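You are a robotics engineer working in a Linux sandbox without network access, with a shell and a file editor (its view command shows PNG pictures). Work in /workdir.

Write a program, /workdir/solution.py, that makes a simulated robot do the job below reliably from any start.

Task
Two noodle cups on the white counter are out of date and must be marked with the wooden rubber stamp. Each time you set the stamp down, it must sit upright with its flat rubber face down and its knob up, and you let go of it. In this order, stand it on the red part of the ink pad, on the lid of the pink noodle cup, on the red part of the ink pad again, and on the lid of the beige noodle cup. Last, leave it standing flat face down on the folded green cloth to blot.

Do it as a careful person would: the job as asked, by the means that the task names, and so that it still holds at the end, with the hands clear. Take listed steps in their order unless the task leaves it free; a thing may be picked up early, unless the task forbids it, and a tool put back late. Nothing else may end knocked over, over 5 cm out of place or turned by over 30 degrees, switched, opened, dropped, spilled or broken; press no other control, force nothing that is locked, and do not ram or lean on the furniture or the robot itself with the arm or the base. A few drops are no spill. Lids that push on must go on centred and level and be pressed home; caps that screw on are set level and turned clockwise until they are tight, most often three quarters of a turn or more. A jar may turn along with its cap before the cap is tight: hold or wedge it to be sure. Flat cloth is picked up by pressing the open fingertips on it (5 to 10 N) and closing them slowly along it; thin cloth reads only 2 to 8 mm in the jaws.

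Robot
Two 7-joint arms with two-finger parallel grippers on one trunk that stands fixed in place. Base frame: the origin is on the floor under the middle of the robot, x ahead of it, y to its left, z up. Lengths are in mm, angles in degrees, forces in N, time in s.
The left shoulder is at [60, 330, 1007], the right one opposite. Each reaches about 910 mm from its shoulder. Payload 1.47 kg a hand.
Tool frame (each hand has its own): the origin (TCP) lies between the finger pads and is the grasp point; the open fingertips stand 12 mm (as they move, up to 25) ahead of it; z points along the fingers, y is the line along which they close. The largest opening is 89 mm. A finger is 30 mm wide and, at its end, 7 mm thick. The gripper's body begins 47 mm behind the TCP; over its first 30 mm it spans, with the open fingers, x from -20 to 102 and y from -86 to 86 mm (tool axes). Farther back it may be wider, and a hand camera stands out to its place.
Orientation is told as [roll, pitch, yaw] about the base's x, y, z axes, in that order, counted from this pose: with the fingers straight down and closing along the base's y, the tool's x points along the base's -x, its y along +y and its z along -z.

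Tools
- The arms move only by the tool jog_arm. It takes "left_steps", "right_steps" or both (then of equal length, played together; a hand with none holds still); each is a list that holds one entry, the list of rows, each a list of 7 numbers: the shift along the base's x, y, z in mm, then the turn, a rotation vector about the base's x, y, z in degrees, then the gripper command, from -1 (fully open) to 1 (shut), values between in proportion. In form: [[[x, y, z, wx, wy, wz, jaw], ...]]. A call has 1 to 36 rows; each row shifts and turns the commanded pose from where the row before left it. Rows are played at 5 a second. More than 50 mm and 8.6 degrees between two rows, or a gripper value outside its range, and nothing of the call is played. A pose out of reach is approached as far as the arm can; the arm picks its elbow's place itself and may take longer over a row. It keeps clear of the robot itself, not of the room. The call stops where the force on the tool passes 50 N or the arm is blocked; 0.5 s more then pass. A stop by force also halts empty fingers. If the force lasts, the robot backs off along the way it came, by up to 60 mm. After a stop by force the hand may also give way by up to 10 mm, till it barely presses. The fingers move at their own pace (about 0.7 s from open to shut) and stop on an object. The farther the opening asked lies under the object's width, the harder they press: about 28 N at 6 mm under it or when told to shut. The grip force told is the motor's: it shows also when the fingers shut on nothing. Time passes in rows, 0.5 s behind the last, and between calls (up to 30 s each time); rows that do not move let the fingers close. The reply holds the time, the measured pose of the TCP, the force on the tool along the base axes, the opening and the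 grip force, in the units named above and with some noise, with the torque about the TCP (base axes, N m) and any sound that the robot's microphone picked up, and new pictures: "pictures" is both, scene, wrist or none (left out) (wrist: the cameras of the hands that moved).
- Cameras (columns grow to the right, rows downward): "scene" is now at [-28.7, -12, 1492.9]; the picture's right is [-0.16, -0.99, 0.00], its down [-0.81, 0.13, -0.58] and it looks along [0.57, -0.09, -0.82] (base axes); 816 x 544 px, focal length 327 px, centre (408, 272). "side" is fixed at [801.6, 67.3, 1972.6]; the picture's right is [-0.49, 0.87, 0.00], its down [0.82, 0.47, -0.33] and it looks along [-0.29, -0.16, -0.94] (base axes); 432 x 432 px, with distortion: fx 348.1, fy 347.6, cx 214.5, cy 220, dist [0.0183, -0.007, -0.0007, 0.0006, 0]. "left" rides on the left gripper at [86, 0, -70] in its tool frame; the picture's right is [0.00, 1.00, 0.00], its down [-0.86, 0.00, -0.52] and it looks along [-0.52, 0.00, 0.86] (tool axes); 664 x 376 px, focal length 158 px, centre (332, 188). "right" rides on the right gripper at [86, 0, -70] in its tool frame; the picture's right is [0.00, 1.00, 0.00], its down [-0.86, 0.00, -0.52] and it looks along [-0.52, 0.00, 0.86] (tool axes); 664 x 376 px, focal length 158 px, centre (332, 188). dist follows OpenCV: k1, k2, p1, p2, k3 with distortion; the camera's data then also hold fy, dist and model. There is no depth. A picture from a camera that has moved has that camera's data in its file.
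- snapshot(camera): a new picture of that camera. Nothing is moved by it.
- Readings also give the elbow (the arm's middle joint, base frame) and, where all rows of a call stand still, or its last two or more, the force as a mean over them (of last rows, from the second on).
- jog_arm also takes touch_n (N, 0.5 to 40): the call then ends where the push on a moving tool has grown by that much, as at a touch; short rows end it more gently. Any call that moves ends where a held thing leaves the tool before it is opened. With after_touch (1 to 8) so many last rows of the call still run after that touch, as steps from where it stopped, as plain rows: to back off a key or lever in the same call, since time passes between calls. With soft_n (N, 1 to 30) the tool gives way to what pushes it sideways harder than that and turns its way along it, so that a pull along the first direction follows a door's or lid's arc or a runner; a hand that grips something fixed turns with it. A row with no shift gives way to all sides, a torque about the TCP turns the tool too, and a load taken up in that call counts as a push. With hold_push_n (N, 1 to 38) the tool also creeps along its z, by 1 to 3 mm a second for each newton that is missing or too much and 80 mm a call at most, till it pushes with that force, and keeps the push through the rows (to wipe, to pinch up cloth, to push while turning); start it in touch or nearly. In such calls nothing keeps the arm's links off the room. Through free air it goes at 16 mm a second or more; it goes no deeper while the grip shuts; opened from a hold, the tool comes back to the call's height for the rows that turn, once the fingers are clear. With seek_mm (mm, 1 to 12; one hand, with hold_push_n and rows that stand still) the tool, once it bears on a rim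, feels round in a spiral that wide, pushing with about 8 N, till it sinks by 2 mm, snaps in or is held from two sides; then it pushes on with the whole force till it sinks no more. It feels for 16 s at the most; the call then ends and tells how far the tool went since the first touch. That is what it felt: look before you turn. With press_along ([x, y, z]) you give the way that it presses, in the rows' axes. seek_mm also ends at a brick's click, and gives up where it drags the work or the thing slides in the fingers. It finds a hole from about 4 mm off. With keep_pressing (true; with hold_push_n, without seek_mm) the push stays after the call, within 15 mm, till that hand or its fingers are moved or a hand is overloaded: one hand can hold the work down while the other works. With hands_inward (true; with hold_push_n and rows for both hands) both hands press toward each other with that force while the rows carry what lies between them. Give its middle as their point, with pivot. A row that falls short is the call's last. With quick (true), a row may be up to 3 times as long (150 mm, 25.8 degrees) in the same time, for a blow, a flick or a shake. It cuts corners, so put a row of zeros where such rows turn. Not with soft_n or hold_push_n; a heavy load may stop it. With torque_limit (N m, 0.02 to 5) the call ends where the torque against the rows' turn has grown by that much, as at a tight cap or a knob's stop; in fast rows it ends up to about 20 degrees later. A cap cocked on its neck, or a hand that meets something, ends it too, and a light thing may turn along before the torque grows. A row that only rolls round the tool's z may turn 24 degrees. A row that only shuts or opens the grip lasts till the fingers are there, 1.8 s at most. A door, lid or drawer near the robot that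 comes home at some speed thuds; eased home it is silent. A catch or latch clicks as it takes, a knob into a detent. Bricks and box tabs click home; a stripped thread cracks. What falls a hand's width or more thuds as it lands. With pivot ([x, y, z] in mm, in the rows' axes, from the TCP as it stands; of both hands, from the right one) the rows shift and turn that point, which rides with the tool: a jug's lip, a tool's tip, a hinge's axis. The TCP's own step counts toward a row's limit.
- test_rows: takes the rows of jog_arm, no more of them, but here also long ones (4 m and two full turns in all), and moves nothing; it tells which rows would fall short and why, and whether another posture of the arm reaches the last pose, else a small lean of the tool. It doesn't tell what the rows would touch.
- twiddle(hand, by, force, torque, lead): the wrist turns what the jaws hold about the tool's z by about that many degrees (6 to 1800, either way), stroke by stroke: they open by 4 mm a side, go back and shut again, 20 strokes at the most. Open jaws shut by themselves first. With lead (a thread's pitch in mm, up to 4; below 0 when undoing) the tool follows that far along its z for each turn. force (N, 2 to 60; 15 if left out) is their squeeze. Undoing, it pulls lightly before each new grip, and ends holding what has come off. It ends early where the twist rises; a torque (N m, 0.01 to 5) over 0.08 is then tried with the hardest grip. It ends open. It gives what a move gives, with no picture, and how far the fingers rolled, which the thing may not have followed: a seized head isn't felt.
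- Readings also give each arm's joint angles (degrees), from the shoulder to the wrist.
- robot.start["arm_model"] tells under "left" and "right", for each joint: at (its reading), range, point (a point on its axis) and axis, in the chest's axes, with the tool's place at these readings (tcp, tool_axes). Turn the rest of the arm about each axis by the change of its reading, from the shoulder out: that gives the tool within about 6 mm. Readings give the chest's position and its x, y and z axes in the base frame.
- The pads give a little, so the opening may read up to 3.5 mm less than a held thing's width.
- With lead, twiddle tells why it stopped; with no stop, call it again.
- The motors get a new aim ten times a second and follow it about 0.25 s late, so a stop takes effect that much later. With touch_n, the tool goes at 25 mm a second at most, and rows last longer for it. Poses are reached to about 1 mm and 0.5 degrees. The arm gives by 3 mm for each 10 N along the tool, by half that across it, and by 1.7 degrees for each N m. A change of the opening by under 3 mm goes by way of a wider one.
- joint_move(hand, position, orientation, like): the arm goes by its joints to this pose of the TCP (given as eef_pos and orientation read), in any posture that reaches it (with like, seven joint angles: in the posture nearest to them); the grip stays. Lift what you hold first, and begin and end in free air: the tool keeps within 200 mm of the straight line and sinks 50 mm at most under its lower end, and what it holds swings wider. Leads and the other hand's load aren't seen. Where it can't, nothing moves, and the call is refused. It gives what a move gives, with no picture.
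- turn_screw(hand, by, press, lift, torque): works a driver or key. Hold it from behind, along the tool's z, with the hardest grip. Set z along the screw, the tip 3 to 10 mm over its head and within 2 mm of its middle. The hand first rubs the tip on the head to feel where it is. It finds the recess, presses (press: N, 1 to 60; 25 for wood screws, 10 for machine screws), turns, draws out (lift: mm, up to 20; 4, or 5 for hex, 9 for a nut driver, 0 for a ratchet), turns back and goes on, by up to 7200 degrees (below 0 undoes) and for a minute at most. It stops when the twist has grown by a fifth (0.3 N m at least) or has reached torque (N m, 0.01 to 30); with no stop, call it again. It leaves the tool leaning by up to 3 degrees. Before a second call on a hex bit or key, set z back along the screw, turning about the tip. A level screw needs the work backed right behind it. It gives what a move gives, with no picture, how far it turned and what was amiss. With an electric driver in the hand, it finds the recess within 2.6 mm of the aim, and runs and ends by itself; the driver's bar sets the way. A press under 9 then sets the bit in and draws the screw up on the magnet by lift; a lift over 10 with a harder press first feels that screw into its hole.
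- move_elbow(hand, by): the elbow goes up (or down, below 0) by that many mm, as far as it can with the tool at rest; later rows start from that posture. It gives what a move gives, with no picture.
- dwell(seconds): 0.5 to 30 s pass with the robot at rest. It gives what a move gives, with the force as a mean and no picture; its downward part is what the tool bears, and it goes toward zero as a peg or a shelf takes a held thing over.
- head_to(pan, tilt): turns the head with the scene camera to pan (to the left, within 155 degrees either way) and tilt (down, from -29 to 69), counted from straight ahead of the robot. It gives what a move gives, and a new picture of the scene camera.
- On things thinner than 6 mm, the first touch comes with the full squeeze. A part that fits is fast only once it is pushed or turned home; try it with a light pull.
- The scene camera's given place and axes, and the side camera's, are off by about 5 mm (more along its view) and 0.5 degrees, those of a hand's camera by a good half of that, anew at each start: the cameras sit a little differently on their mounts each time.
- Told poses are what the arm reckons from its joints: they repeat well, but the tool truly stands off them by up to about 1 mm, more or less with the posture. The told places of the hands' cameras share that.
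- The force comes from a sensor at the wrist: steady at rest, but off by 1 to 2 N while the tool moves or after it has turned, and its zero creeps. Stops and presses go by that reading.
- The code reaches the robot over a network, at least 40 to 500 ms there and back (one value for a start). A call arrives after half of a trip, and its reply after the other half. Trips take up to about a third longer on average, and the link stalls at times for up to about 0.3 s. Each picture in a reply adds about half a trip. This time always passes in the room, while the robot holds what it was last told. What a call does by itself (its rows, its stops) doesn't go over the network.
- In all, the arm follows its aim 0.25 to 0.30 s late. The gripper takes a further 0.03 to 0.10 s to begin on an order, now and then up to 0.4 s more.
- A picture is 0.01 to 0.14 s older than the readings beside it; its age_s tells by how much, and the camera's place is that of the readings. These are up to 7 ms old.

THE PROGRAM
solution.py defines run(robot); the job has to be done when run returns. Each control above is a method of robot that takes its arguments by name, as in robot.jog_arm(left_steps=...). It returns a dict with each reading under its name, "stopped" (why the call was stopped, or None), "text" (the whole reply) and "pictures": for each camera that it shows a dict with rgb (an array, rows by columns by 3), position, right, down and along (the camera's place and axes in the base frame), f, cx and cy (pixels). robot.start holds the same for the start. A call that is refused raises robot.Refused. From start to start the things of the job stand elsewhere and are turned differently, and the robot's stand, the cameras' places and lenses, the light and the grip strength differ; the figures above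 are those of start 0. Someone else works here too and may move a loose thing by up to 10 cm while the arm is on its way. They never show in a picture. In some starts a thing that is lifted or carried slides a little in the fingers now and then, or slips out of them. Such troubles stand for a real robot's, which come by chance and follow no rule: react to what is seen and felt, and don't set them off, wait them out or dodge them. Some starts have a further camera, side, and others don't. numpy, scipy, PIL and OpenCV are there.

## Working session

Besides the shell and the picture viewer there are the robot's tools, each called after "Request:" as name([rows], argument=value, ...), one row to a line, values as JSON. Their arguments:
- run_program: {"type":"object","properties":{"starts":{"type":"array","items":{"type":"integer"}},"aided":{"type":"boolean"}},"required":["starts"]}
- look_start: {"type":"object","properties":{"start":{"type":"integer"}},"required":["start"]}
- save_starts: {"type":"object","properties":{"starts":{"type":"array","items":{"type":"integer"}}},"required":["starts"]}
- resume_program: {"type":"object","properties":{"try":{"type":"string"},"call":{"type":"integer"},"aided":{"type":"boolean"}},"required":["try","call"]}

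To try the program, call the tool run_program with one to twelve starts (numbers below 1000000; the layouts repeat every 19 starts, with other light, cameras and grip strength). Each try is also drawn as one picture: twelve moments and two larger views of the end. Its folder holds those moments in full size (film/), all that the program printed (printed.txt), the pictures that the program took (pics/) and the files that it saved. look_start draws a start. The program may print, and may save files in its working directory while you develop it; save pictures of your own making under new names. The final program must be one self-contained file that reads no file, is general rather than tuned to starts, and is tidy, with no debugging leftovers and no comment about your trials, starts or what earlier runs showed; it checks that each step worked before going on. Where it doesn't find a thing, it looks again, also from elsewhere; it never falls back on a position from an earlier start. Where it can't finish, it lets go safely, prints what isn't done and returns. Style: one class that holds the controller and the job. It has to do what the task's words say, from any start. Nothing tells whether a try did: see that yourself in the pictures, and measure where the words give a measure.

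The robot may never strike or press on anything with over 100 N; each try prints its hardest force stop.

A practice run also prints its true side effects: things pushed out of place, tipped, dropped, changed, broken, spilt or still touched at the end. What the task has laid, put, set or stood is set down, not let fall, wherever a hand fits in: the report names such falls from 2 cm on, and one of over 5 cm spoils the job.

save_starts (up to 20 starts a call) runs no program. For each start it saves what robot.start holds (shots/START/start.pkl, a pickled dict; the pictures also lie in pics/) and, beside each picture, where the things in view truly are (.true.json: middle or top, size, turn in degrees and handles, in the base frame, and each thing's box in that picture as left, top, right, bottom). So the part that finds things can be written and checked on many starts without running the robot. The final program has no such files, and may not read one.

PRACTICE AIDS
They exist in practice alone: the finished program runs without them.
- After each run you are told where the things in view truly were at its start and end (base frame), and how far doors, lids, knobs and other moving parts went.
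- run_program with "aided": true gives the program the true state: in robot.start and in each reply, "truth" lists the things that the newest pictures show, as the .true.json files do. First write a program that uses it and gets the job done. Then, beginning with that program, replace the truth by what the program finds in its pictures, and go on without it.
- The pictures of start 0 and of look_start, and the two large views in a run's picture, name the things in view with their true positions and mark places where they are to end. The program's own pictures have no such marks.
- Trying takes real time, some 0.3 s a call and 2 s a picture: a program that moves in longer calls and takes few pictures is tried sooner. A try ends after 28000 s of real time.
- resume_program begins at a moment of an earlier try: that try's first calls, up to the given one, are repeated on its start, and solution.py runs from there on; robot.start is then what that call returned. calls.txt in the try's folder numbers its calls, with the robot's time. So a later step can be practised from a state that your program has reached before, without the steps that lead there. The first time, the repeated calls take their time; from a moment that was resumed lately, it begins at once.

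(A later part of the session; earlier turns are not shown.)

```bash
cd /workdir; ls; wc -l src/*; cat build.sh
```

```text
__pycache__
build.sh
dev
my
pics
runs
shots
solution.py
src
start0
  239 src/a_geometry.py
  281 src/b_vision.py
  599 src/c_job.py
 1119 total
#!/bin/sh
# ./build.sh -> clean solution.py ; ./build.sh dev [extra.py] -> with harness
cd /workdir
cat src/a_geometry.py src/b_vision.py src/c_job.py > solution.py
if [ "$1" = dev ]; then cat dev/harness.py $2 >> solution.py; fi
python3 -m py_compile solution.py && wc -l solution.py
```

```bash
cd /workdir; cat src/a_geometry.py
```

```text
"""Mark two noodle cups with a rubber stamp, inking it before each, then blot it on the cloth.

Things are found by fitting their outlines to colour maps of the pictures. For each step a
grip is chosen that the arm can use both where the stamp is and where it has to go; where no
arm reaches both, the stamp is passed from hand to hand in the air. Poses are 4 x 4 matrices
in the base frame, in mm; angles are in degrees.
"""
from itertools import islice

import cv2
import numpy as np
from numpy.linalg import inv, norm
from scipy.optimize import minimize
from scipy.spatial.transform import Rotation

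STEPS = ('ink pad', 'pink cup', 'ink pad', 'beige cup', 'cloth')
CUPS = ('pink cup', 'beige cup')
ROUNDS_PER_STEP = 12

COUNTER, LID = 800., 912.
TOP = {'ink pad': 814., 'pink cup': LID, 'beige cup': LID, 'cloth': 820.}
# Seen from above, each thing is a box with rounded corners: half length, half width, radius.
FOOTPRINT = {'ink pad': (45, 26, 10), 'pink cup': (0, 0, 72), 'beige cup': (0, 0, 72),
             'cloth': (65, 65, 15)}
WORK_AREA = np.array([[400., -760.], [1000., 560.]])

SIDE = {'left': 1, 'right': -1}
OTHER = {'left': 'right', 'right': 'left', 'knob': 'block', 'block': 'knob'}
SHOULDER = {hand: np.array([60., 330. * side, 1007.]) for hand, side in SIDE.items()}
REST_POSTURE = [0, -30, 0, 120, 0, 70, 0]
WRIST_BEHIND_TCP, WRIST_OFFSET, ARM_LENGTH = 247., 76., 642.
FULL_OPENING = 89.
UNTURNED_TOOL = np.diag([-1., 1., -1.])
UP = np.array([0., 0., 1.])

# The stamp's frame: origin in the middle of the rubber face, x along the block, z to the knob.
MIDDLE = np.array([0., 0., 33.])
# It is held by its knob or by the ends of its block: the point, the width and the jaws' opening.
HOLD = {'knob': np.array([0., 0., 61.]), 'block': np.array([0., 0., 11.])}
WIDTH = {'knob': 31., 'block': 62.}
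OPENING = {'knob': 66., 'block': FULL_OPENING}


# ---------------------------------------------------------------- geometry

def pose(position=(0, 0, 0), rotation=np.eye(3)):
    result = np.eye(4)
    result[:3, :3], result[:3, 3] = rotation, position
    return result


def turn(x=0., y=0., z=0.):
    return Rotation.from_rotvec([x, y, z], degrees=True).as_matrix()


def aim(heading, tilt):
    """Tool axes with the fingers tilted from straight down toward heading, camera on top."""
    return turn(z=heading) @ turn(y=-tilt) @ np.diag([1., -1., -1.])


def shifted(poses, by):
    result = np.array(poses)
    result[..., :3, 3] += by
    return result


def raised(poses, by):
    return shifted(poses, np.multiply.outer(by, UP))


def apply(poses, points):
    """Points (P x 3) as carried by one pose, or by each of many."""
    return points @ np.swapaxes(poses[..., :3, :3], -1, -2) + poses[..., None, :3, 3]


def step_between(a, b):
    """Shift and rotation vector that lead from pose a to pose b."""
    spin = Rotation.from_matrix(b[:3, :3] @ a[:3, :3].T).as_rotvec(degrees=True)
    return np.r_[b[:3, 3] - a[:3, 3], spin]


def between(a, b, count=9):
    step = step_between(a, b)
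    return [pose(a[:3, 3] + part * step[:3], turn(*part * step[3:]) @ a[:3, :3])
            for part in np.linspace(0, 1, count)]


def distance(a, b):
    return norm(a[..., :3, 3] - b[..., :3, 3], axis=-1)


def twist(a, b):
    """The angle of the turn that leads from one orientation to the other."""
    trace = (a[..., :3, :3] * b[..., :3, :3]).sum((-1, -2))
    return np.degrees(np.arccos(np.clip((trace - 1) / 2, -1, 1)))


def unit(vectors):
    return vectors / (norm(vectors, axis=-1, keepdims=True) + 1e-9)


def angle(a, b):
    return np.degrees(np.arccos(np.clip((unit(a) * unit(b)).sum(-1), -1, 1)))


def bearing(vectors):
    return np.degrees(np.arctan2(vectors[..., 1], vectors[..., 0]))


def box_points(box, spacing=np.inf):
    """A grid on the surface of a box given as (x0, x1, y0, y1, z0, z1)."""
    low, high = np.sort(np.reshape(box, (3, 2)).astype(float)).T
    axes = [np.linspace(a, b, 2 + int((b - a) / spacing)) for a, b in zip(low, high)]
    grid = np.stack(np.meshgrid(*axes), -1).reshape(-1, 3)
    return grid[((grid == low) | (grid == high)).any(1)]


def box_distance(points, box):
    low, high = np.sort(np.reshape(box, (3, 2))).T
    return norm(points - np.clip(points, low, high), axis=-1)


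def lathe(*profile, sides=20):
    """Points of a round body given by (radius, height) pairs."""
    a = np.linspace(0, 2 * np.pi, sides, endpoint=False)
    return np.vstack([np.c_[r * np.cos(a), r * np.sin(a), np.full(sides, z)] for r, z in profile])


def outside(points, place, footprint):
    """How far points lie outside a footprint, as seen from above."""
    local = np.abs((points[..., :2] - place[:2, 3]) @ place[:2, :2])
    return norm(np.maximum(local - footprint[:2], 0), axis=-1) - footprint[2]


# ---------------------------------------------------------------- the hand and the stamp

def fingertip(opening):
    """How far the fingertips stand ahead of the TCP."""
    return np.sqrt(55 ** 2 - (opening / 2 - 9) ** 2) - 30


def hand_boxes(opening):
    """Finger plates, finger backs, links, palm, body, camera and its bracket, in tool axes."""
    y, tip = opening / 2, fingertip(opening)
    finger = [(-15, 15, y, y + 8, tip - 38, tip),
              (-10, 10, y + 2, y + 14, tip - 55, tip - 30),
              (-16, 16, y - 4, y + 26, tip - 66, tip - 44),
              (-16, 16, 10, y + 42, -85, tip - 60)]
    both = [(x0, x1, s * y0, s * y1, z0, z1) for x0, x1, y0, y1, z0, z1 in finger for s in (1, -1)]
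    return both + [(-23, 23, -48, 48, -78, -46), (-42, 42, -48, 48, -190, -78),
                   (70, 104, -17, 17, -92, -55), (40, 90, -9, 9, -130, -88)]


def hand_balls(*openings):
    """The hand and the wrist at these openings as balls (x, y, z, radius) to be kept clear."""
    parts = [(lathe((WRIST_OFFSET, -WRIST_BEHIND_TCP), sides=8), 58)]
    for opening in openings:
        boxes = hand_boxes(opening)
        parts += [(box_points(box), 3) for box in boxes[:4]]
        parts += [(box_points(box, 60), 8) for box in boxes[4:]]
    return np.unique(np.vstack([np.c_[points, np.full(len(points), radius)]
                                for points, radius in parts]), axis=0)


def grips_on(part):
    """Tool poses in the stamp's frame that hold this part, and how awkward each one is."""
    grips, costs = [], []
    if part == 'knob':
        for heading in range(0, 360, 15):
            for tilt in (10, 20, 28, 36, 44, 52, 60, 70, 80, 90):
                axes = aim(heading, tilt)
                grips.append(pose(HOLD[part] - 10 * axes[:, 2], axes))
                costs.append(((tilt - 26) / 25) ** 2)
    else:
        for side in (1, -1):
            for tilt in (58, 70, 76, 83, 90):
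                axes = aim(90 * side, tilt)
                lowest_corner = axes @ [-15, 0, fingertip(WIDTH[part])]
                grips.append(pose([0, 9 * side, 4] - lowest_corner, axes))
                costs.append(4 + ((tilt - 74) / 15) ** 2)
    camera_below = np.array(grips) @ pose(rotation=turn(z=180))
    return np.vstack([grips, camera_below]), np.r_[costs, np.add(costs, 2)]


def hands_fit(knob, block, margin):
    """Whether, with these two grips, either hand can come or go while the other one holds."""
    def boxes(opening, way):
        return [(*box[:4], box[4] - way, box[5])
                for box in hand_boxes(opening) + [(-70, 70, -70, 70, -320, -190)]]

    if angle(knob[:3, 2], block[:3, 2]) < 70:
        return False
    for at_knob, at_block in ((boxes(OPENING['knob'], 60), boxes(WIDTH['block'], 0)),
                              (boxes(WIDTH['knob'], 0), boxes(OPENING['block'], 60))):
        points = np.vstack([box_points(box, 9 if box[5] > -20 else 22) for box in at_block])
        points = apply(inv(knob) @ block, points)
        if any(box_distance(points, box).min() < margin for box in at_knob):
            return False
    return True


def easy_pose(hand, positions):
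    """The orientations that suit an arm best at these positions."""
    heading = np.radians(bearing(positions - SHOULDER[hand]))
    return Rotation.from_rotvec(np.multiply.outer(heading, UP).reshape(-1, 3)).as_matrix().reshape(
        *np.shape(heading), 3, 3) @ aim(0, 28)


def strain(hand, tools):
    """How hard these tool poses are for an arm, there and at carrying height; inf if too far."""
    along, easy = tools[..., :3, 2], easy_pose(hand, tools[..., :3, 3])
    stretch = 0
    for places in (tools, raised(tools, np.maximum(LID + 95 - tools[..., 2, 3], 0))):
        to_shoulder = SHOULDER[hand] - places[..., :3, 3] + WRIST_BEHIND_TCP * along
        inward = unit(to_shoulder - along * (to_shoulder * along).sum(-1, keepdims=True))
        stretch = np.maximum(stretch, norm(to_shoulder - WRIST_OFFSET * inward, axis=-1))
    cost = ((angle(along, easy[..., 2]) / 35) ** 2 + (twist(tools, easy) / 60) ** 2
            + (np.maximum(stretch - 590, 0) / 40) ** 2)
    return np.where(stretch < ARM_LENGTH, cost, np.inf)


def best_first(costs, count=10):
    """Indices of some finite costs: the lowest ones, then ever more thinly spread."""
    order = np.argsort(costs, axis=None)[:np.isfinite(costs).sum()]
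    ranks = np.unique((1.6 ** np.arange(count)).astype(int) - 1)
    return order[ranks[ranks < len(order)]]


def backed(tool, way):
    return tool @ pose((0, 0, -way))


GRIPS = {part: grips_on(part) for part in WIDTH}
BALLS = {part: hand_balls(WIDTH[part], OPENING[part]) for part in WIDTH}
PARKED = {hand: pose((380, 480 * side, 1130), aim(0, 30)) for hand, side in SIDE.items()}
STAMP_POINTS = np.vstack([box_points((-31, 31, -16, 16, 0, 18)), lathe((16, 61), (8, 77), sides=8)])
RUBBER = box_points((-29, 29, -14, 14, 0, 0))
```

```bash
cd /workdir; cat src/b_vision.py
```

```text
# ---------------------------------------------------------------- vision

# Outlines are unions of convex parts. A thing to stand the stamp on has its origin on its top.
CUP_SHAPE = [lathe((66, 0), (47, COUNTER - LID), sides=32)]
SHAPES = {
    'ink pad': [box_points((-50, 50, -31, 31, 0, 0))],
    'pink cup': CUP_SHAPE,
    'beige cup': CUP_SHAPE,
    'cloth': [box_points((-76, 76, -76, 76, -16, -3))],
    'stamp': [box_points((-29.7, 29.7, -13.8, 13.8, 3, 16.5)),
              lathe((8.5, 16), (7.7, 37), sides=10),
              lathe((7.7, 37), (14.4, 56.5), (15.1, 62.5), (12.3, 70.5), (8, 75), (.5, 77))],
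}
# The stamp's paper label and its rubber face, each clockwise as seen from outside.
NOT_WOOD = [np.array([[-25, 14, 6], [25, 14, 6], [25, 14, 14], [-25, 14, 14.]]),
            np.array([[-29, -14, 1], [29, -14, 1], [29, 14, 1], [-29, 14, 1.]])]
OPEN_FINGERS = [np.array([(x, side * y, z) for x in (-14.7, 14.7) for y, z in (
    (44.6, 10.3), (51.9, 10.3), (44.6, -28), (53.4, -28))]) for side in (1, -1)]

# Hue and saturation after white balance: first what a thing surely is, then what it may be
# (print on the cups, red light thrown back on the wood).
COLOURS = {
    'stamp': ((19, 36, .33, .70), (8, 38, .30, .75)),
    'ink pad': ((-6, 10, .38, .92), (-8, 12, .22, .95)),
    'pink cup': ((-30, -2, .14, .46), (-30, 48, .085, .80)),
    'beige cup': ((27, 47, .13, .37), (5, 50, .085, .80)),
    'cloth': ((100, 140, .19, .60), (90, 150, .15, .70)),
}
GOOD_MATCH = .75


def make_view(picture):
    """A picture's camera, with its colours balanced on the bright neutral surfaces."""
    rgb = picture['rgb']
    if picture.get('dist') is not None:
        lens = np.array([[picture['f'], 0, picture['cx']],
                         [0, picture.get('fy', picture['f']), picture['cy']], [0, 0, 1]])
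        rgb = cv2.undistort(rgb, lens, np.array(picture['dist'], float))
    rgb = cv2.GaussianBlur(rgb.astype(np.float32) + 1, (0, 0), .6)
    some = rgb[::4, ::4].reshape(-1, 3)
    neutral = some[(some.max(1) < 250) & (some.min(1) > 50) & (some.max(1) < 1.3 * some.min(1))]
    if len(neutral) < 100:
        neutral = some
    white = np.median(neutral[neutral.sum(1) >= np.median(neutral.sum(1))], axis=0)
    hue, saturation, value = cv2.split(cv2.cvtColor(rgb / white, cv2.COLOR_RGB2HSV))
    return {'position': np.array(picture['position'], float),
            'axes': np.column_stack([picture['right'], picture['down'], picture['along']]),
            'f': picture['f'], 'centre': np.array([picture['cx'], picture['cy']]),
            'hue': (hue + 60) % 360 - 60, 'saturation': saturation, 'value': value,
            'covers': [], 'maps': {}}


def colour_map(view, name):
    """Per pixel: 1 for the thing's colour, -1 for another, 0 where it tells nothing."""
    def within(hue_low, hue_high, low, high):
        hue, saturation = view['hue'], view['saturation']
        return np.clip(np.minimum(np.minimum(hue - hue_low, hue_high - hue) / 2,
                                  np.minimum(saturation - low, high - saturation) / .035), -1, 1)

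    if name not in view['maps']:
        sure, possible = COLOURS[name]
        weight = np.maximum(within(*sure), np.minimum(within(*possible), 0))
        view['maps'][name] = weight * (view['value'] > .13)
    return view['maps'][name]


def depth(view, points):
    return (points - view['position']) @ view['axes'][:, 2]


def project(view, points):
    local = (points - view['position']) @ view['axes']
    return view['centre'] + view['f'] * local[..., :2] / np.maximum(local[..., 2:], 8)


def at_height(view, pixel, z):
    """The point at height z that shows at this pixel."""
    ray = view['axes'] @ np.r_[(pixel - view['centre']) / view['f'], 1]
    return view['position'] + ray * (z - view['position'][2]) / min(ray[2], -1e-3)


def paint(canvas, pixels, value=1):
    corners = np.round((np.clip(pixels, -2000, 3000) - .5) * 16).astype(np.int32)
    cv2.fillConvexPoly(canvas, cv2.convexHull(corners), value, shift=4)


def range_to(view, name, place):
    return norm(apply(place, np.vstack(SHAPES[name])).mean(0) - view['position'])


def cover(view, name, parts, place, brightest=np.inf):
    """Notes the pixels that these convex parts may hide, but for those too bright for them."""
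    mask = np.zeros(view['value'].shape, np.uint8)
    for points in (apply(place, part) for part in parts):
        if depth(view, points).min() > 8:
            paint(mask, project(view, points))
    mask = cv2.dilate(mask, np.ones((3, 3), np.uint8)) & (view['value'] < brightest)
    nearness = range_to(view, name, place) if name in SHAPES else 0
    view['covers'].append((name, nearness, cv2.dilate(mask, np.ones((3, 3), np.uint8))))


def window_on(view, name, place):
    """An enlarged cut of the colour map round the thing; hidden pixels tell nothing against it."""
    pixels = project(view, apply(place, np.vstack(SHAPES[name])))
    low, high = pixels.min(0), pixels.max(0)
    size = np.clip((high - low).max(), 8, 600)
    corner, scale = (low + high) / 2 - .85 * size, 200 / (1.7 * size)
    shift = (.5 - corner) * scale - .5
    warp = np.array([[scale, 0, shift[0]], [0, scale, shift[1]]])
    shown, farness = np.ones(view['value'].shape, np.uint8), range_to(view, name, place)
    for other, nearness, mask in view['covers']:
        if other != name and nearness < farness:
            shown &= 1 - mask
    shown = cv2.warpAffine(shown, warp, (200, 200))
    weight = cv2.warpAffine(colour_map(view, name), warp, (200, 200))
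    if name == 'stamp':  # thin streaks of its colour are print on a cup
        solid = cv2.morphologyEx(weight, cv2.MORPH_OPEN, np.ones((7, 7), np.uint8))
        weight = np.minimum(weight, np.maximum(solid, 0))
    return {'view': view, 'corner': corner, 'scale': scale, 'shown': shown,
            'weight': np.where(shown, weight, np.maximum(weight, 0))}


def outline(window, name, place):
    """The mask of the thing's own colour in a window, if it stood at this place."""
    def pixels(points):
        return (project(window['view'], apply(place, points)) - window['corner']) * window['scale']

    mask = np.zeros((200, 200), np.uint8)
    paint(mask, pixels(SHAPES[name][0]))
    for patch in map(pixels, NOT_WOOD if name == 'stamp' else ()):
        if cv2.contourArea(patch.astype(np.float32), oriented=True) > 0:
            paint(mask, patch, 0)
    for part in SHAPES[name][1:]:
        paint(mask, pixels(part))
    return mask


def match(view, name, place, least_shown=.3):
    """How well the picture agrees with the thing at this place, from 0 (or hidden) to 1."""
    window = window_on(view, name, place)
    inside = outline(window, name, place)
    shown = (inside * np.maximum(window['shown'], window['weight'])).sum()
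    if shown <= least_shown * inside.sum():
        return 0.
    around = cv2.dilate(inside, np.ones((25, 25), np.uint8)) - inside
    right, wrong = np.maximum(window['weight'], 0), np.maximum(-window['weight'], 0)
    hits = (right * inside).sum()
    misses = (wrong * inside).sum() + (right * around).sum()
    return float(hits / max(hits + misses, (.8 if name == 'stamp' else .5) * shown))


def descend(cost, count, sizes=(1., -.5)):
    """Looks for the least cost near zero, with a fresh simplex of each given size."""
    x = np.zeros(count)
    for size in sizes:
        simplex = x + np.vstack([np.zeros(count), size * np.eye(count)])
        x = minimize(cost, x, method='Nelder-Mead', options={
            'initial_simplex': simplex, 'xatol': .03, 'fatol': 1e-3, 'maxfev': 70 * count}).x
    return x


def camera_offset(view, tool, brightness):
    """How far a hand camera sits off its told place (tool axes), by the dark open fingers."""
    pixels = project(view, apply(tool, np.vstack(OPEN_FINGERS)))
    corner = np.maximum(pixels.min(0) - [25, 18], 0).astype(int)
    width, height = (np.ptp(pixels, axis=0) * [1, .65] + [50, 18]).astype(int)
    cut = cv2.GaussianBlur(brightness.astype(np.float32), (0, 0), .5)
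    cut = cut[corner[1]:corner[1] + height, corner[0]:corner[0] + width]
    dark = np.percentile(cut, 6) + 1
    level = (dark + np.maximum(cv2.dilate(cut, np.ones((9, 9), np.uint8)), 2.5 * dark)) / 2
    weight = np.clip((level - cut) / (.6 * (level - dark)), -1, 1).astype(np.float32)
    weight = cv2.resize(weight, None, fx=3, fy=3)

    def misfit(x):
        mask = np.zeros(weight.shape, np.uint8)
        for finger in OPEN_FINGERS:
            paint(mask, 3 * (project(view, apply(tool, finger - 3 * x)) - corner))
        return .001 * x @ x - np.vdot(weight, mask) / 25000

    return 3 * descend(misfit, 3, (1., -.5, .3))


def fit(views, name, guess, leeway, axes=np.eye(3), pivot=MIDDLE):
    """Moves the thing till its outline fits the pictures.

    leeway holds the likely errors of the guess along the given axes and about them (through
    the pivot, a point of the thing), 0 for none.
    """
    free = np.flatnonzero(leeway)
    windows = [window_on(view, name, guess) for view in views]
    area = sum(float(outline(w, name, guess).sum()) for w in windows) + 1
    pivot = apply(guess, pivot[None])[0]

    def moved(x):
        step = np.zeros(6)
        step[free] = x * np.asarray(leeway)[free]
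        spin = turn(*axes @ step[3:])
        return pose(pivot + axes @ step[:3] - spin @ pivot, spin) @ guess

    def misfit(x):
        place = moved(x)
        gain = sum(np.vdot(w['weight'], outline(w, name, place)) for w in windows)
        return .003 * x @ x - gain / area

    return moved(descend(misfit, len(free)))


def fit_stamp(views, guess, leeway, **about):
    """The stamp fitted with its label to either side, as (agreement, pose)."""
    found = []
    for half_turn in (np.eye(4), pose(rotation=turn(z=180))):
        place = fit(views, 'stamp', guess @ half_turn, leeway, **about)
        found.append((min(match(view, 'stamp', place) for view in views), place @ half_turn))
    return max(found, key=lambda pair: pair[0])


def sliding(spread, name='stamp'):
    """The leeway of a thing that may have slid on what it rests on."""
    return spread, spread, 0, 0, 0, 0 if name in CUPS else 1.5 * spread


def blobs(view, name, height, area):
    """Middle pixels of the patches of the thing's colour that suit its place and its area."""
    mask = (cv2.GaussianBlur(colour_map(view, name), (0, 0), 1.2) > .15).astype(np.uint8)
    mask = cv2.morphologyEx(mask, cv2.MORPH_CLOSE, np.ones((5, 5), np.uint8))
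    _, _, stats, middles = cv2.connectedComponentsWithStats(mask)
    for count, pixel in zip(stats[1:, cv2.CC_STAT_AREA], middles[1:] + .5):
        point = at_height(view, pixel, height)
        share = count * (depth(view, point) / view['f']) ** 2 / area
        if .15 < share < 4 and (np.clip(point[:2], *WORK_AREA) == point[:2]).all():
            yield pixel


def locate(view, name, last=None):
    """The pose of the pad, a cup or the cloth: near its last one, else anywhere; or None."""
    if last is not None:
        place = fit([view], name, last, sliding(6, name))
        if distance(place, last) < 20 and match(view, name, place) > GOOD_MATCH:
            return place
    middle = TOP[name] - (35 if name in CUPS else 0)
    best, found = GOOD_MATCH, None
    for pixel in blobs(view, name, middle, np.prod(np.ptp(SHAPES[name][0], axis=0)[:2])):
        point = np.r_[at_height(view, pixel, middle)[:2], TOP[name]]
        if last is not None and norm(point - last[:3, 3]) > 260:
            continue
        guesses = [pose(point, turn(z=yaw)) for yaw in range(0, 1 if name in CUPS else 180, 15)]
        place = max(guesses, key=lambda guess: match(view, name, guess))
        for spread in (15, 6):
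            place = fit([view], name, place, sliding(spread, name))
        agreement = match(view, name, place, least_shown=.6)
        if agreement > best:
            best, found = agreement, place
    return found


def resting_poses(view, pixel, floor):
    """The stamp with its middle at a pixel: standing, on a long side, or on its block's end."""
    for leans in ([turn()], [turn(x=90), turn(x=-90)], [turn(y=110), turn(y=-110)]):
        places = []
        for rotation in (turn(z=yaw) @ lean for lean in leans for yaw in range(0, 360, 20)):
            height = floor - ((STAMP_POINTS - MIDDLE) @ rotation.T)[:, 2].min()
            places.append(pose(at_height(view, pixel, height) - rotation @ MIDDLE, rotation))
        yield places


def search_stamp(views, things):
    """Likely poses of the stamp at rest on the counter or on a thing, best first."""
    view, found = views[0], []
    for name, floor in [(None, COUNTER)] + [(name, TOP[name]) for name in things]:
        for pixel in blobs(view, 'stamp', floor + 25, 2200):
            point = at_height(view, pixel, floor + 25)
            off = {other: outside(point, things[other], FOOTPRINT[other]) for other in things}
            if off.get(name, 0) > 10 or any(off[other] < -9 and TOP[other] > floor for other in off):
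                continue
            for guesses in resting_poses(view, pixel, floor):
                guesses.sort(key=lambda guess: -match(view, 'stamp', guess))
                found += [fit_stamp(views, guess, sliding(8)) for guess in guesses[:2]
                          if match(view, 'stamp', guess) > .25]
    return sorted(found, key=lambda pair: -pair[0])
```

```bash
cd /workdir; sed -n 1,420p src/c_job.py
```

```text
# ---------------------------------------------------------------- the job

class Stamper:
    """Drives the robot through the job.

    Whatever goes wrong within a step raises RuntimeError: the hands back off, look again and
    take the step up from the state they find. LookupError ends the job.
    """

    def __init__(self, robot):
        self.robot = robot
        self.readings = robot.start
        self.jaws = dict.fromkeys(SIDE, FULL_OPENING)
        self.camera_offset = dict.fromkeys(SIDE, np.zeros(3))
        self.things = {}
        self.missing = set(TOP)
        self.stamp = None  # its pose while it rests at a known place
        self.last_seen = np.r_[WORK_AREA.mean(0), COUNTER]
        self.set_on = None  # what it was last let go on
        self.holder = self.part = self.held = None  # hand, part in its jaws, pose in tool axes

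    # -------- steps

    def run(self):
        done = 0
        try:
            self.get_ready()
            for target in STEPS[:-1]:
                self.stand_on(target)
                done += 1
            self.finish_on(STEPS[-1])
            print('Both cups are stamped and the stamp stands on the cloth.')
        except (RuntimeError, LookupError, self.robot.Refused) as trouble:
            self.give_up()
            print(f'Stopped: {trouble}. Not done: standing the stamp on the',
                  ', then the '.join(STEPS[done:]))

    def get_ready(self):
        """Takes the arms out of the head's view and finds how the hand cameras sit."""
        for hand in SIDE:
            first = self.robot.start['pictures'][hand]['rgb'] * (self.width(hand) > 87)
            self.set_jaws(hand, FULL_OPENING)
            self.rest(hand)
            picture = self.robot.snapshot(camera=hand)['pictures'][hand]
            brightness = np.maximum(first, picture['rgb']).max(2)
            self.camera_offset[hand] = camera_offset(make_view(picture), self.tool(hand), brightness)
        self.readings = self.robot.head_to(pan=0, tilt=45)

    def stand_on(self, target):
        """Works till the stamp has been let go on the target and is seen to stand there."""
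        for _ in range(ROUNDS_PER_STEP):
            try:
                self.find_things()
                if not self.holder:
                    if self.stamp is None:
                        self.find_stamp()
                    if self.set_on == target and self.is_on(target, self.stamp):
                        return
                    self.pick_up(target)
                if not (self.set_down(target) or self.pass_on(target) or self.set_down('counter')):
                    raise RuntimeError('the stamp cannot be stood up with this grip')
            except (RuntimeError, self.robot.Refused) as trouble:
                print(f'On the way to the {target}: {trouble}.')
                self.back_off()
        raise RuntimeError(f'the stamp could not be stood on the {target}')

    def finish_on(self, target):
        """The last step, looked at once more with both hands clear."""
        for _ in range(3):
            self.stand_on(target)
            for hand in SIDE:
                self.park(hand)
            agreement, _ = fit_stamp([self.look('scene')], self.stamp, sliding(10))
            if agreement > .6 and self.is_on(target, self.stamp):
                return
            self.stamp = None
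        self.stand_on(target)
        for hand in SIDE:
            self.park(hand)

    def pick_up(self, target):
        hand, part, grip = self.choose_grip(target)
        self.travel(hand, self.over_stamp(self.stamp @ grip, part))
        self.set_jaws(hand, OPENING[part])
        self.watch_stamp(hand)
        goal = self.stamp @ grip
        if self.clearance(goal, BALLS[part]) < -3:
            raise RuntimeError('there is no room for the hand at the stamp')
        self.move(hand, [self.over_stamp(goal, part)])
        self.feel_toward(hand, goal, pace=5, force=5)
        short = self.tool(hand)[2, 3] - goal[2, 3]
        if short > 7:
            raise RuntimeError('the hand met something on its way to the stamp')
        self.watch_stamp(hand)
        self.move(hand, [raised(self.stamp @ grip, short + 1 if short > 2 else 0)], pace=5)
        self.take_hold(hand, part, self.stamp)
        self.rise(hand)
        self.look('scene')

    def set_down(self, target):
        """Stands the held stamp on the target and lets go; False if this grip doesn't allow it."""
        def goal():
            return self.things.get(target, np.eye(4)) @ spot @ inv(self.held)

        hand, spot = self.holder, self.choose_spot(target)
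        if spot is None:
            return False
        for height, tolerance in ((LID + 26 - TOP.get(target, COUNTER), 30), (16, 12)):
            self.travel(hand, raised(goal(), height))
            self.watch_target(hand, target, tolerance)
            if self.clearance(goal(), BALLS[self.part]) < -4:
                raise RuntimeError('there is no room for the hand')
        self.move(hand, [raised(goal(), 14)], pace=8)
        self.touch_down(hand, goal())
        self.watch_target(hand, target, 30)
        place = self.tool(hand) @ self.held
        if not self.is_on(target, place):
            raise RuntimeError('the stamp does not sit well')
        part, self.set_on = self.part, target
        self.let_go(hand)
        self.stamp = pose(np.r_[place[:2, 3], TOP.get(target, COUNTER)], turn(z=bearing(place[:, 0])))
        self.move(hand, [self.over_stamp(self.tool(hand), part)], pace=15)
        self.watch_stamp(hand)
        return True

    def touch_down(self, hand, goal):
        """Lowers the stamp till it bears; a touch that comes early has to be felt twice."""
        before = np.inf
        for _ in range(3):
            if not self.feel_toward(hand, raised(goal, -18), pace=1.5, force=3):
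                raise RuntimeError('the stamp met nothing to stand on')
            short = self.tool(hand)[2, 3] - goal[2, 3]
            if short < 5 or before - short < 2:
                return
            before = short
        raise RuntimeError('the stamp did not come to bear')

    def pass_on(self, target):
        """Hands the stamp to the other hand in the air; False if that is of no use."""
        giver, taker, part = self.holder, OTHER[self.holder], OTHER[self.part]
        plans = self.handovers(giver, self.part, inv(self.held)[None], np.zeros(1), target, margin=2)
        for _, _, meeting, grip in islice(plans, 0, 24, 3):
            if self.can_follow(giver, self.route(giver, meeting @ inv(self.held))):
                self.travel(giver, meeting @ inv(self.held))
                start = backed(meeting @ grip, 140)
                if self.can_follow(taker, self.route(taker, start) + [meeting @ grip]):
                    break
        else:
            return False
        self.travel(taker, start)
        self.set_jaws(taker, OPENING[part])
        try:
            self.move(taker, [backed(meeting @ grip, 65)], pace=25)
            views = [self.look(giver), self.look(taker)]
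            agreement, place = fit_stamp(views, self.tool(giver) @ self.held, (3, 3, 3, 4, 4, 4))
            if agreement < .65:
                raise RuntimeError('the second hand does not see the stamp well')
            self.held = inv(self.tool(giver)) @ place
            if not hands_fit(**{self.part: inv(self.held), part: grip}, margin=1):
                raise RuntimeError('the stamp has shifted in the fingers')
            self.move(taker, [backed(place @ grip, 55)], pace=10)
            self.feel_toward(taker, place @ grip, pace=5, force=4)
            if distance(self.tool(taker), place @ grip) > 5:
                raise RuntimeError('the second hand met something on its way to the stamp')
            self.take_hold(taker, part, place)
        finally:
            leaver = giver if self.holder == taker else taker
            self.set_jaws(leaver, OPENING[part if leaver == taker else OTHER[part]])
            self.move(leaver, [backed(self.tool(leaver), 110)], pace=20)
            self.park(leaver)
        return True

    def back_off(self):
        """Lifts the hands clear; what isn't held will be looked for anew."""
        if self.stamp is not None:
            self.last_seen, self.stamp = self.stamp[:3, 3], None
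        for hand in SIDE:
            try:
                self.rise(hand)
            except (RuntimeError, self.robot.Refused) as trouble:
                print(f'While backing off: {trouble}.')

    def give_up(self):
        """Stands the stamp on the cloth or the counter, else lays it down, and clears the hands."""
        def lay_down(hand):
            self.feel_toward(hand, raised(self.tool(hand), COUNTER - self.tool(hand)[2, 3]), 3, 3)
            self.let_go(hand)

        actions = (lambda: self.holder and 'cloth' not in self.missing and self.set_down('cloth'),
                   lambda: self.holder and self.set_down('counter'),
                   lambda: self.holder and lay_down(self.holder),
                   lambda: self.holder == 'left' or self.park('left'),
                   lambda: self.holder == 'right' or self.park('right'))
        for action in actions:
            try:
                action()
            except (RuntimeError, LookupError, self.robot.Refused) as trouble:
                print(f'While clearing up: {trouble}.')
            self.back_off()

    # -------- looking

    def look(self, camera):
        """Takes a picture and brings the places of the things, and of a held stamp, up to date."""
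        view = make_view(self.robot.snapshot(camera=camera)['pictures'][camera])
        if camera in SIDE:
            view['position'] += self.tool(camera)[:3, :3] @ self.camera_offset[camera]
        for hand in SIDE:
            parts = [box_points(box) for box in hand_boxes(self.width(hand))]
            cover(view, hand, parts[:8], self.tool(hand), brightest=.42)
            cover(view, hand, parts[8:], self.tool(hand))
        if camera == self.holder:
            self.refit_held(view)
        stamp = self.tool(self.holder) @ self.held if self.holder else self.stamp
        if stamp is not None:
            cover(view, 'stamp', SHAPES['stamp'], stamp)
        view['seen'] = set()
        for name in (*CUPS, 'ink pad', 'cloth'):
            last = self.things.get(name)
            place = locate(view, name, last)
            farness = np.inf if place is None else range_to(view, name, place)
            if farness < (520 if camera in SIDE else 2000):
                view['seen'].add(name)
                if last is None or farness < 400 or distance(place, last) > 25:
                    self.things[name] = place
            if name in CUPS and name in self.things:
                cover(view, name, SHAPES[name], self.things[name])
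        self.missing -= view['seen']
        return view

    def refit_held(self, view):
        """Follows the stamp when it has slid in the fingers."""
        tool = self.tool(self.holder)
        believed = tool @ self.held
        leeway = np.array((2, 1, 2, 5, 5, 5) if self.part == 'knob' else (2, 1, 2, 2, 6, 2))
        for scale in (1, 3):
            agreement, place = fit_stamp([view], believed, scale * leeway,
                                         axes=tool[:3, :3], pivot=HOLD[self.part])
            if agreement > .8:
                if twist(place, believed) > 3.5 or distance(place, believed) > 4:
                    self.held = inv(tool) @ place
                return

    def watch_stamp(self, hand):
        agreement, place = fit_stamp([self.look(hand)], self.stamp, sliding(5))
        if agreement < GOOD_MATCH or distance(place, self.stamp) > 12:
            raise RuntimeError('the stamp is not where it was')
        self.stamp = place

    def watch_target(self, hand, target, tolerance):
        last, seen = self.things.get(target), self.look(hand)['seen']
        if last is None:
            return
        if target not in seen:
            self.missing.add(target)
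            raise RuntimeError('it is not where it was')
        if distance(self.things[target], last) > tolerance or twist(self.things[target], last) > 15:
            raise RuntimeError('it has been moved')

    def is_on(self, target, stamp):
        """Whether a stamp at this pose stands upright with all its face on the target."""
        if angle(stamp[:3, 2], UP) > 9:
            return False
        if target not in self.things:
            return True
        face = apply(inv(self.things[target]) @ stamp, RUBBER)
        limit = {'ink pad': (50, 31, 0), 'cloth': (76, 76, 0)}.get(target, (0, 0, 60))
        return outside(face, np.eye(4), limit).max() <= 0 and abs(face[:, 2].mean()) < 13

    def views_around(self, point):
        """Pictures from one place after another."""
        for hand in SIDE:
            if not self.is_parked(hand):
                yield self.look(hand)
        for hand in SIDE:
            if hand != self.holder:
                self.park(hand)
        yield self.look('scene')
        if 'side' in self.robot.start['pictures']:
            yield self.look('side')
        for shift in ((0, 150), (0, -150), (70, 0), (0, 400), (0, -400), (0, 650), (0, -650)):
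            spot = np.r_[point[:2] + shift, COUNTER]
            if -600 < spot[1] < 420:
                hand = self.move_to_view(spot)
                if hand:
                    yield self.look(hand)

    def move_to_view(self, point, aside=0):
        """Points a hand camera at a point of the counter; gives the hand, None if out of reach."""
        hand = self.holder or ('left' if point[1] > 200 else 'right')
        self.park(OTHER[hand])
        options = [(tilt, way) for tilt in (30, 42, 54, 66) for way in (160, 230, 330)]
        axes = [aim(bearing(point - SHOULDER[hand]), tilt) for tilt, _ in options]
        tools = np.array([self.at_safe_height(hand, pose(point - a @ [-24, aside, way], a))
                          for a, (_, way) in zip(axes, options)])
        for index in best_first(strain(hand, tools) + [way / 25 for _, way in options], 5):
            if self.can_follow(hand, self.route(hand, tools[index])):
                self.travel(hand, tools[index])
                return hand
        return None

    def find_things(self):
        if self.missing:
            known = [self.things[name][:3, 3] for name in self.missing if name in self.things]
            for _ in self.views_around(known[0] if known else self.last_seen):
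                if not self.missing:
                    return
            raise LookupError('not found: the ' + ', the '.join(sorted(self.missing)))

    def find_stamp(self):
        rejected = []
        for view in self.views_around(self.last_seen):
            tried = []
            for agreement, place in search_stamp([view], self.things):
                fresh = (all(distance(place, other) > 90 for other in tried)
                         and sum(distance(place, other) < 60 for other in rejected) < 2)
                if agreement > .55 and fresh and len(tried) < 2:
                    if self.inspect(apply(place, MIDDLE[None])[0]):
                        return
                    tried.append(place)
            rejected += tried
        raise LookupError('the stamp is not to be found within reach')

    def inspect(self, point):
        """Looks at a point from two sides; if the stamp is there, finds how it stands or lies."""
        views = []
        for aside in (45, -45):
            hand = self.move_to_view(point, aside)
            if not hand:
                return False
            views.append(self.look(hand))
        found = [pair for pair in search_stamp(views, self.things)
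                 if norm(pair[1][:2, 3] - point[:2]) < 150]
        if not found:
            return False
        agreement, place = found[0]
        leaning = [fit_stamp(views, guess, (5, 5, 8, 14, 14, 10)) for _, guess in found[:3]]
        best, lean = max(leaning, key=lambda pair: pair[0])
        if best > agreement + .06:
            agreement, place = best, lean
        if agreement > GOOD_MATCH:
            self.stamp = place
        return agreement > GOOD_MATCH

    # -------- planning

    def choose_grip(self, target):
        """The hand, the stamp's part and the grip that get the stamp to the target most easily."""
        picks = {(hand, part): self.picks(hand, part) for hand in SIDE for part in GRIPS}
        for plans in (lambda: self.direct_plans(picks, target),
                      lambda: self.handover_plans(picks, target),
                      lambda: self.direct_plans(picks, 'counter')):
            options = plans()
            for index in best_first(np.array([option[0] for option in options])):
                _, hand, part, grip, end = options[index]
                self.park(OTHER[hand])
                tool = self.stamp @ grip
                way = self.route(hand, self.over_stamp(tool, part)) + [tool]
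                if self.can_follow(hand, way + self.route(hand, end, tool, (part, inv(grip)))):
                    return hand, part, grip
        for hand in SIDE:
            self.park(hand)
        raise RuntimeError('no hand can take the stamp where it is')

    def picks(self, hand, part):
        """The grips that can take the stamp where it rests, and their costs."""
        grips, costs = GRIPS[part]
        tools = self.stamp @ grips
        lift = np.maximum(-self.clearance(tools, BALLS[part]), 0)
        tools = raised(tools, lift)
        costs = costs + strain(hand, tools) + lift / 5
        costs += 2 if self.is_parked(hand) else (twist(tools, self.tool(hand)) / 120) ** 2
        usable = (np.isfinite(costs) & (np.abs(tools[:, 2, 1]) < .3)
                  & (lift < (1 if self.stamp[2, 2] > .9 else 9)))
        return inv(self.stamp) @ tools[usable], costs[usable]

    def direct_plans(self, picks, target):
        options = []
        for (hand, part), (grips, costs) in picks.items():
            for grip, cost, ends, more in zip(grips, costs, *self.placings(hand, part, grips, target)):
                options.append((cost + more.min(), hand, part, grip, ends[more.argmin()]))
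        return options

    def handover_plans(self, picks, target):
        return [(cost, hand, part, grip, meeting @ grip) for (hand, part), pick in picks.items()
                for cost, grip, meeting, _ in islice(self.handovers(hand, part, *pick, target, 5), 12)]

    def handovers(self, giver, part, grips, costs, target, margin):
        """Ways to pass the stamp on, best first: cost, first grip, stamp's pose, second grip."""
        taker, (takes, later) = OTHER[giver], GRIPS[OTHER[part]]
        later = later + self.placings(taker, OTHER[part], takes, target)[1].min(1)
        takes, later = takes[np.isfinite(later)], later[np.isfinite(later)]
        meetings = np.array([pose((self.middle_x(), y, LID + 50), turn(z=yaw))
                             for y in (-120, -20, 80) for yaw in range(0, 360, 15)])
        total = ((costs[:, None] + strain(giver, meetings @ grips[:, None]))[:, None]
                 + later[:, None] + strain(taker, meetings @ takes[:, None]))
        least = total.min(-1)
        for index in np.argsort(least, axis=None)[:min(np.isfinite(least).sum(), 3000)]:
            first, second = np.unravel_index(index, least.shape)
            pair = {part: grips[first], OTHER[part]: takes[second]}
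            if hands_fit(**pair, margin=margin):
                meeting = meetings[total[first, second].argmin()]
                room = min(self.clearance(meeting @ pair[p], BALLS[p], LID + 22) for p in pair)
                yield least[first, second], grips[first], raised(meeting, max(-room, -20)), takes[second]

    def choose_spot(self, target):
        """Where on the target, in its frame, the held stamp is best stood; None if nowhere."""
        hand = self.holder
        (tools,), (costs,) = self.placings(hand, self.part, inv(self.held)[None], target, slack=3)
        for index in best_first(costs + (twist(tools, self.tool(hand)) / 120) ** 2, 8):
            if self.can_follow(hand, self.route(hand, tools[index])):
                return inv(self.things.get(target, np.eye(4))) @ tools[index] @ self.held
        return None

    def placings(self, hand, part, grips, target, slack=0):
        """For each grip, the tool poses that stand the stamp on the target, and their costs."""
        spots, costs = self.spots(hand, target)
        tools = spots @ grips[:, None]
        costs = costs + strain(hand, tools)
        fair = costs < costs.min(1, keepdims=True) + 10
```

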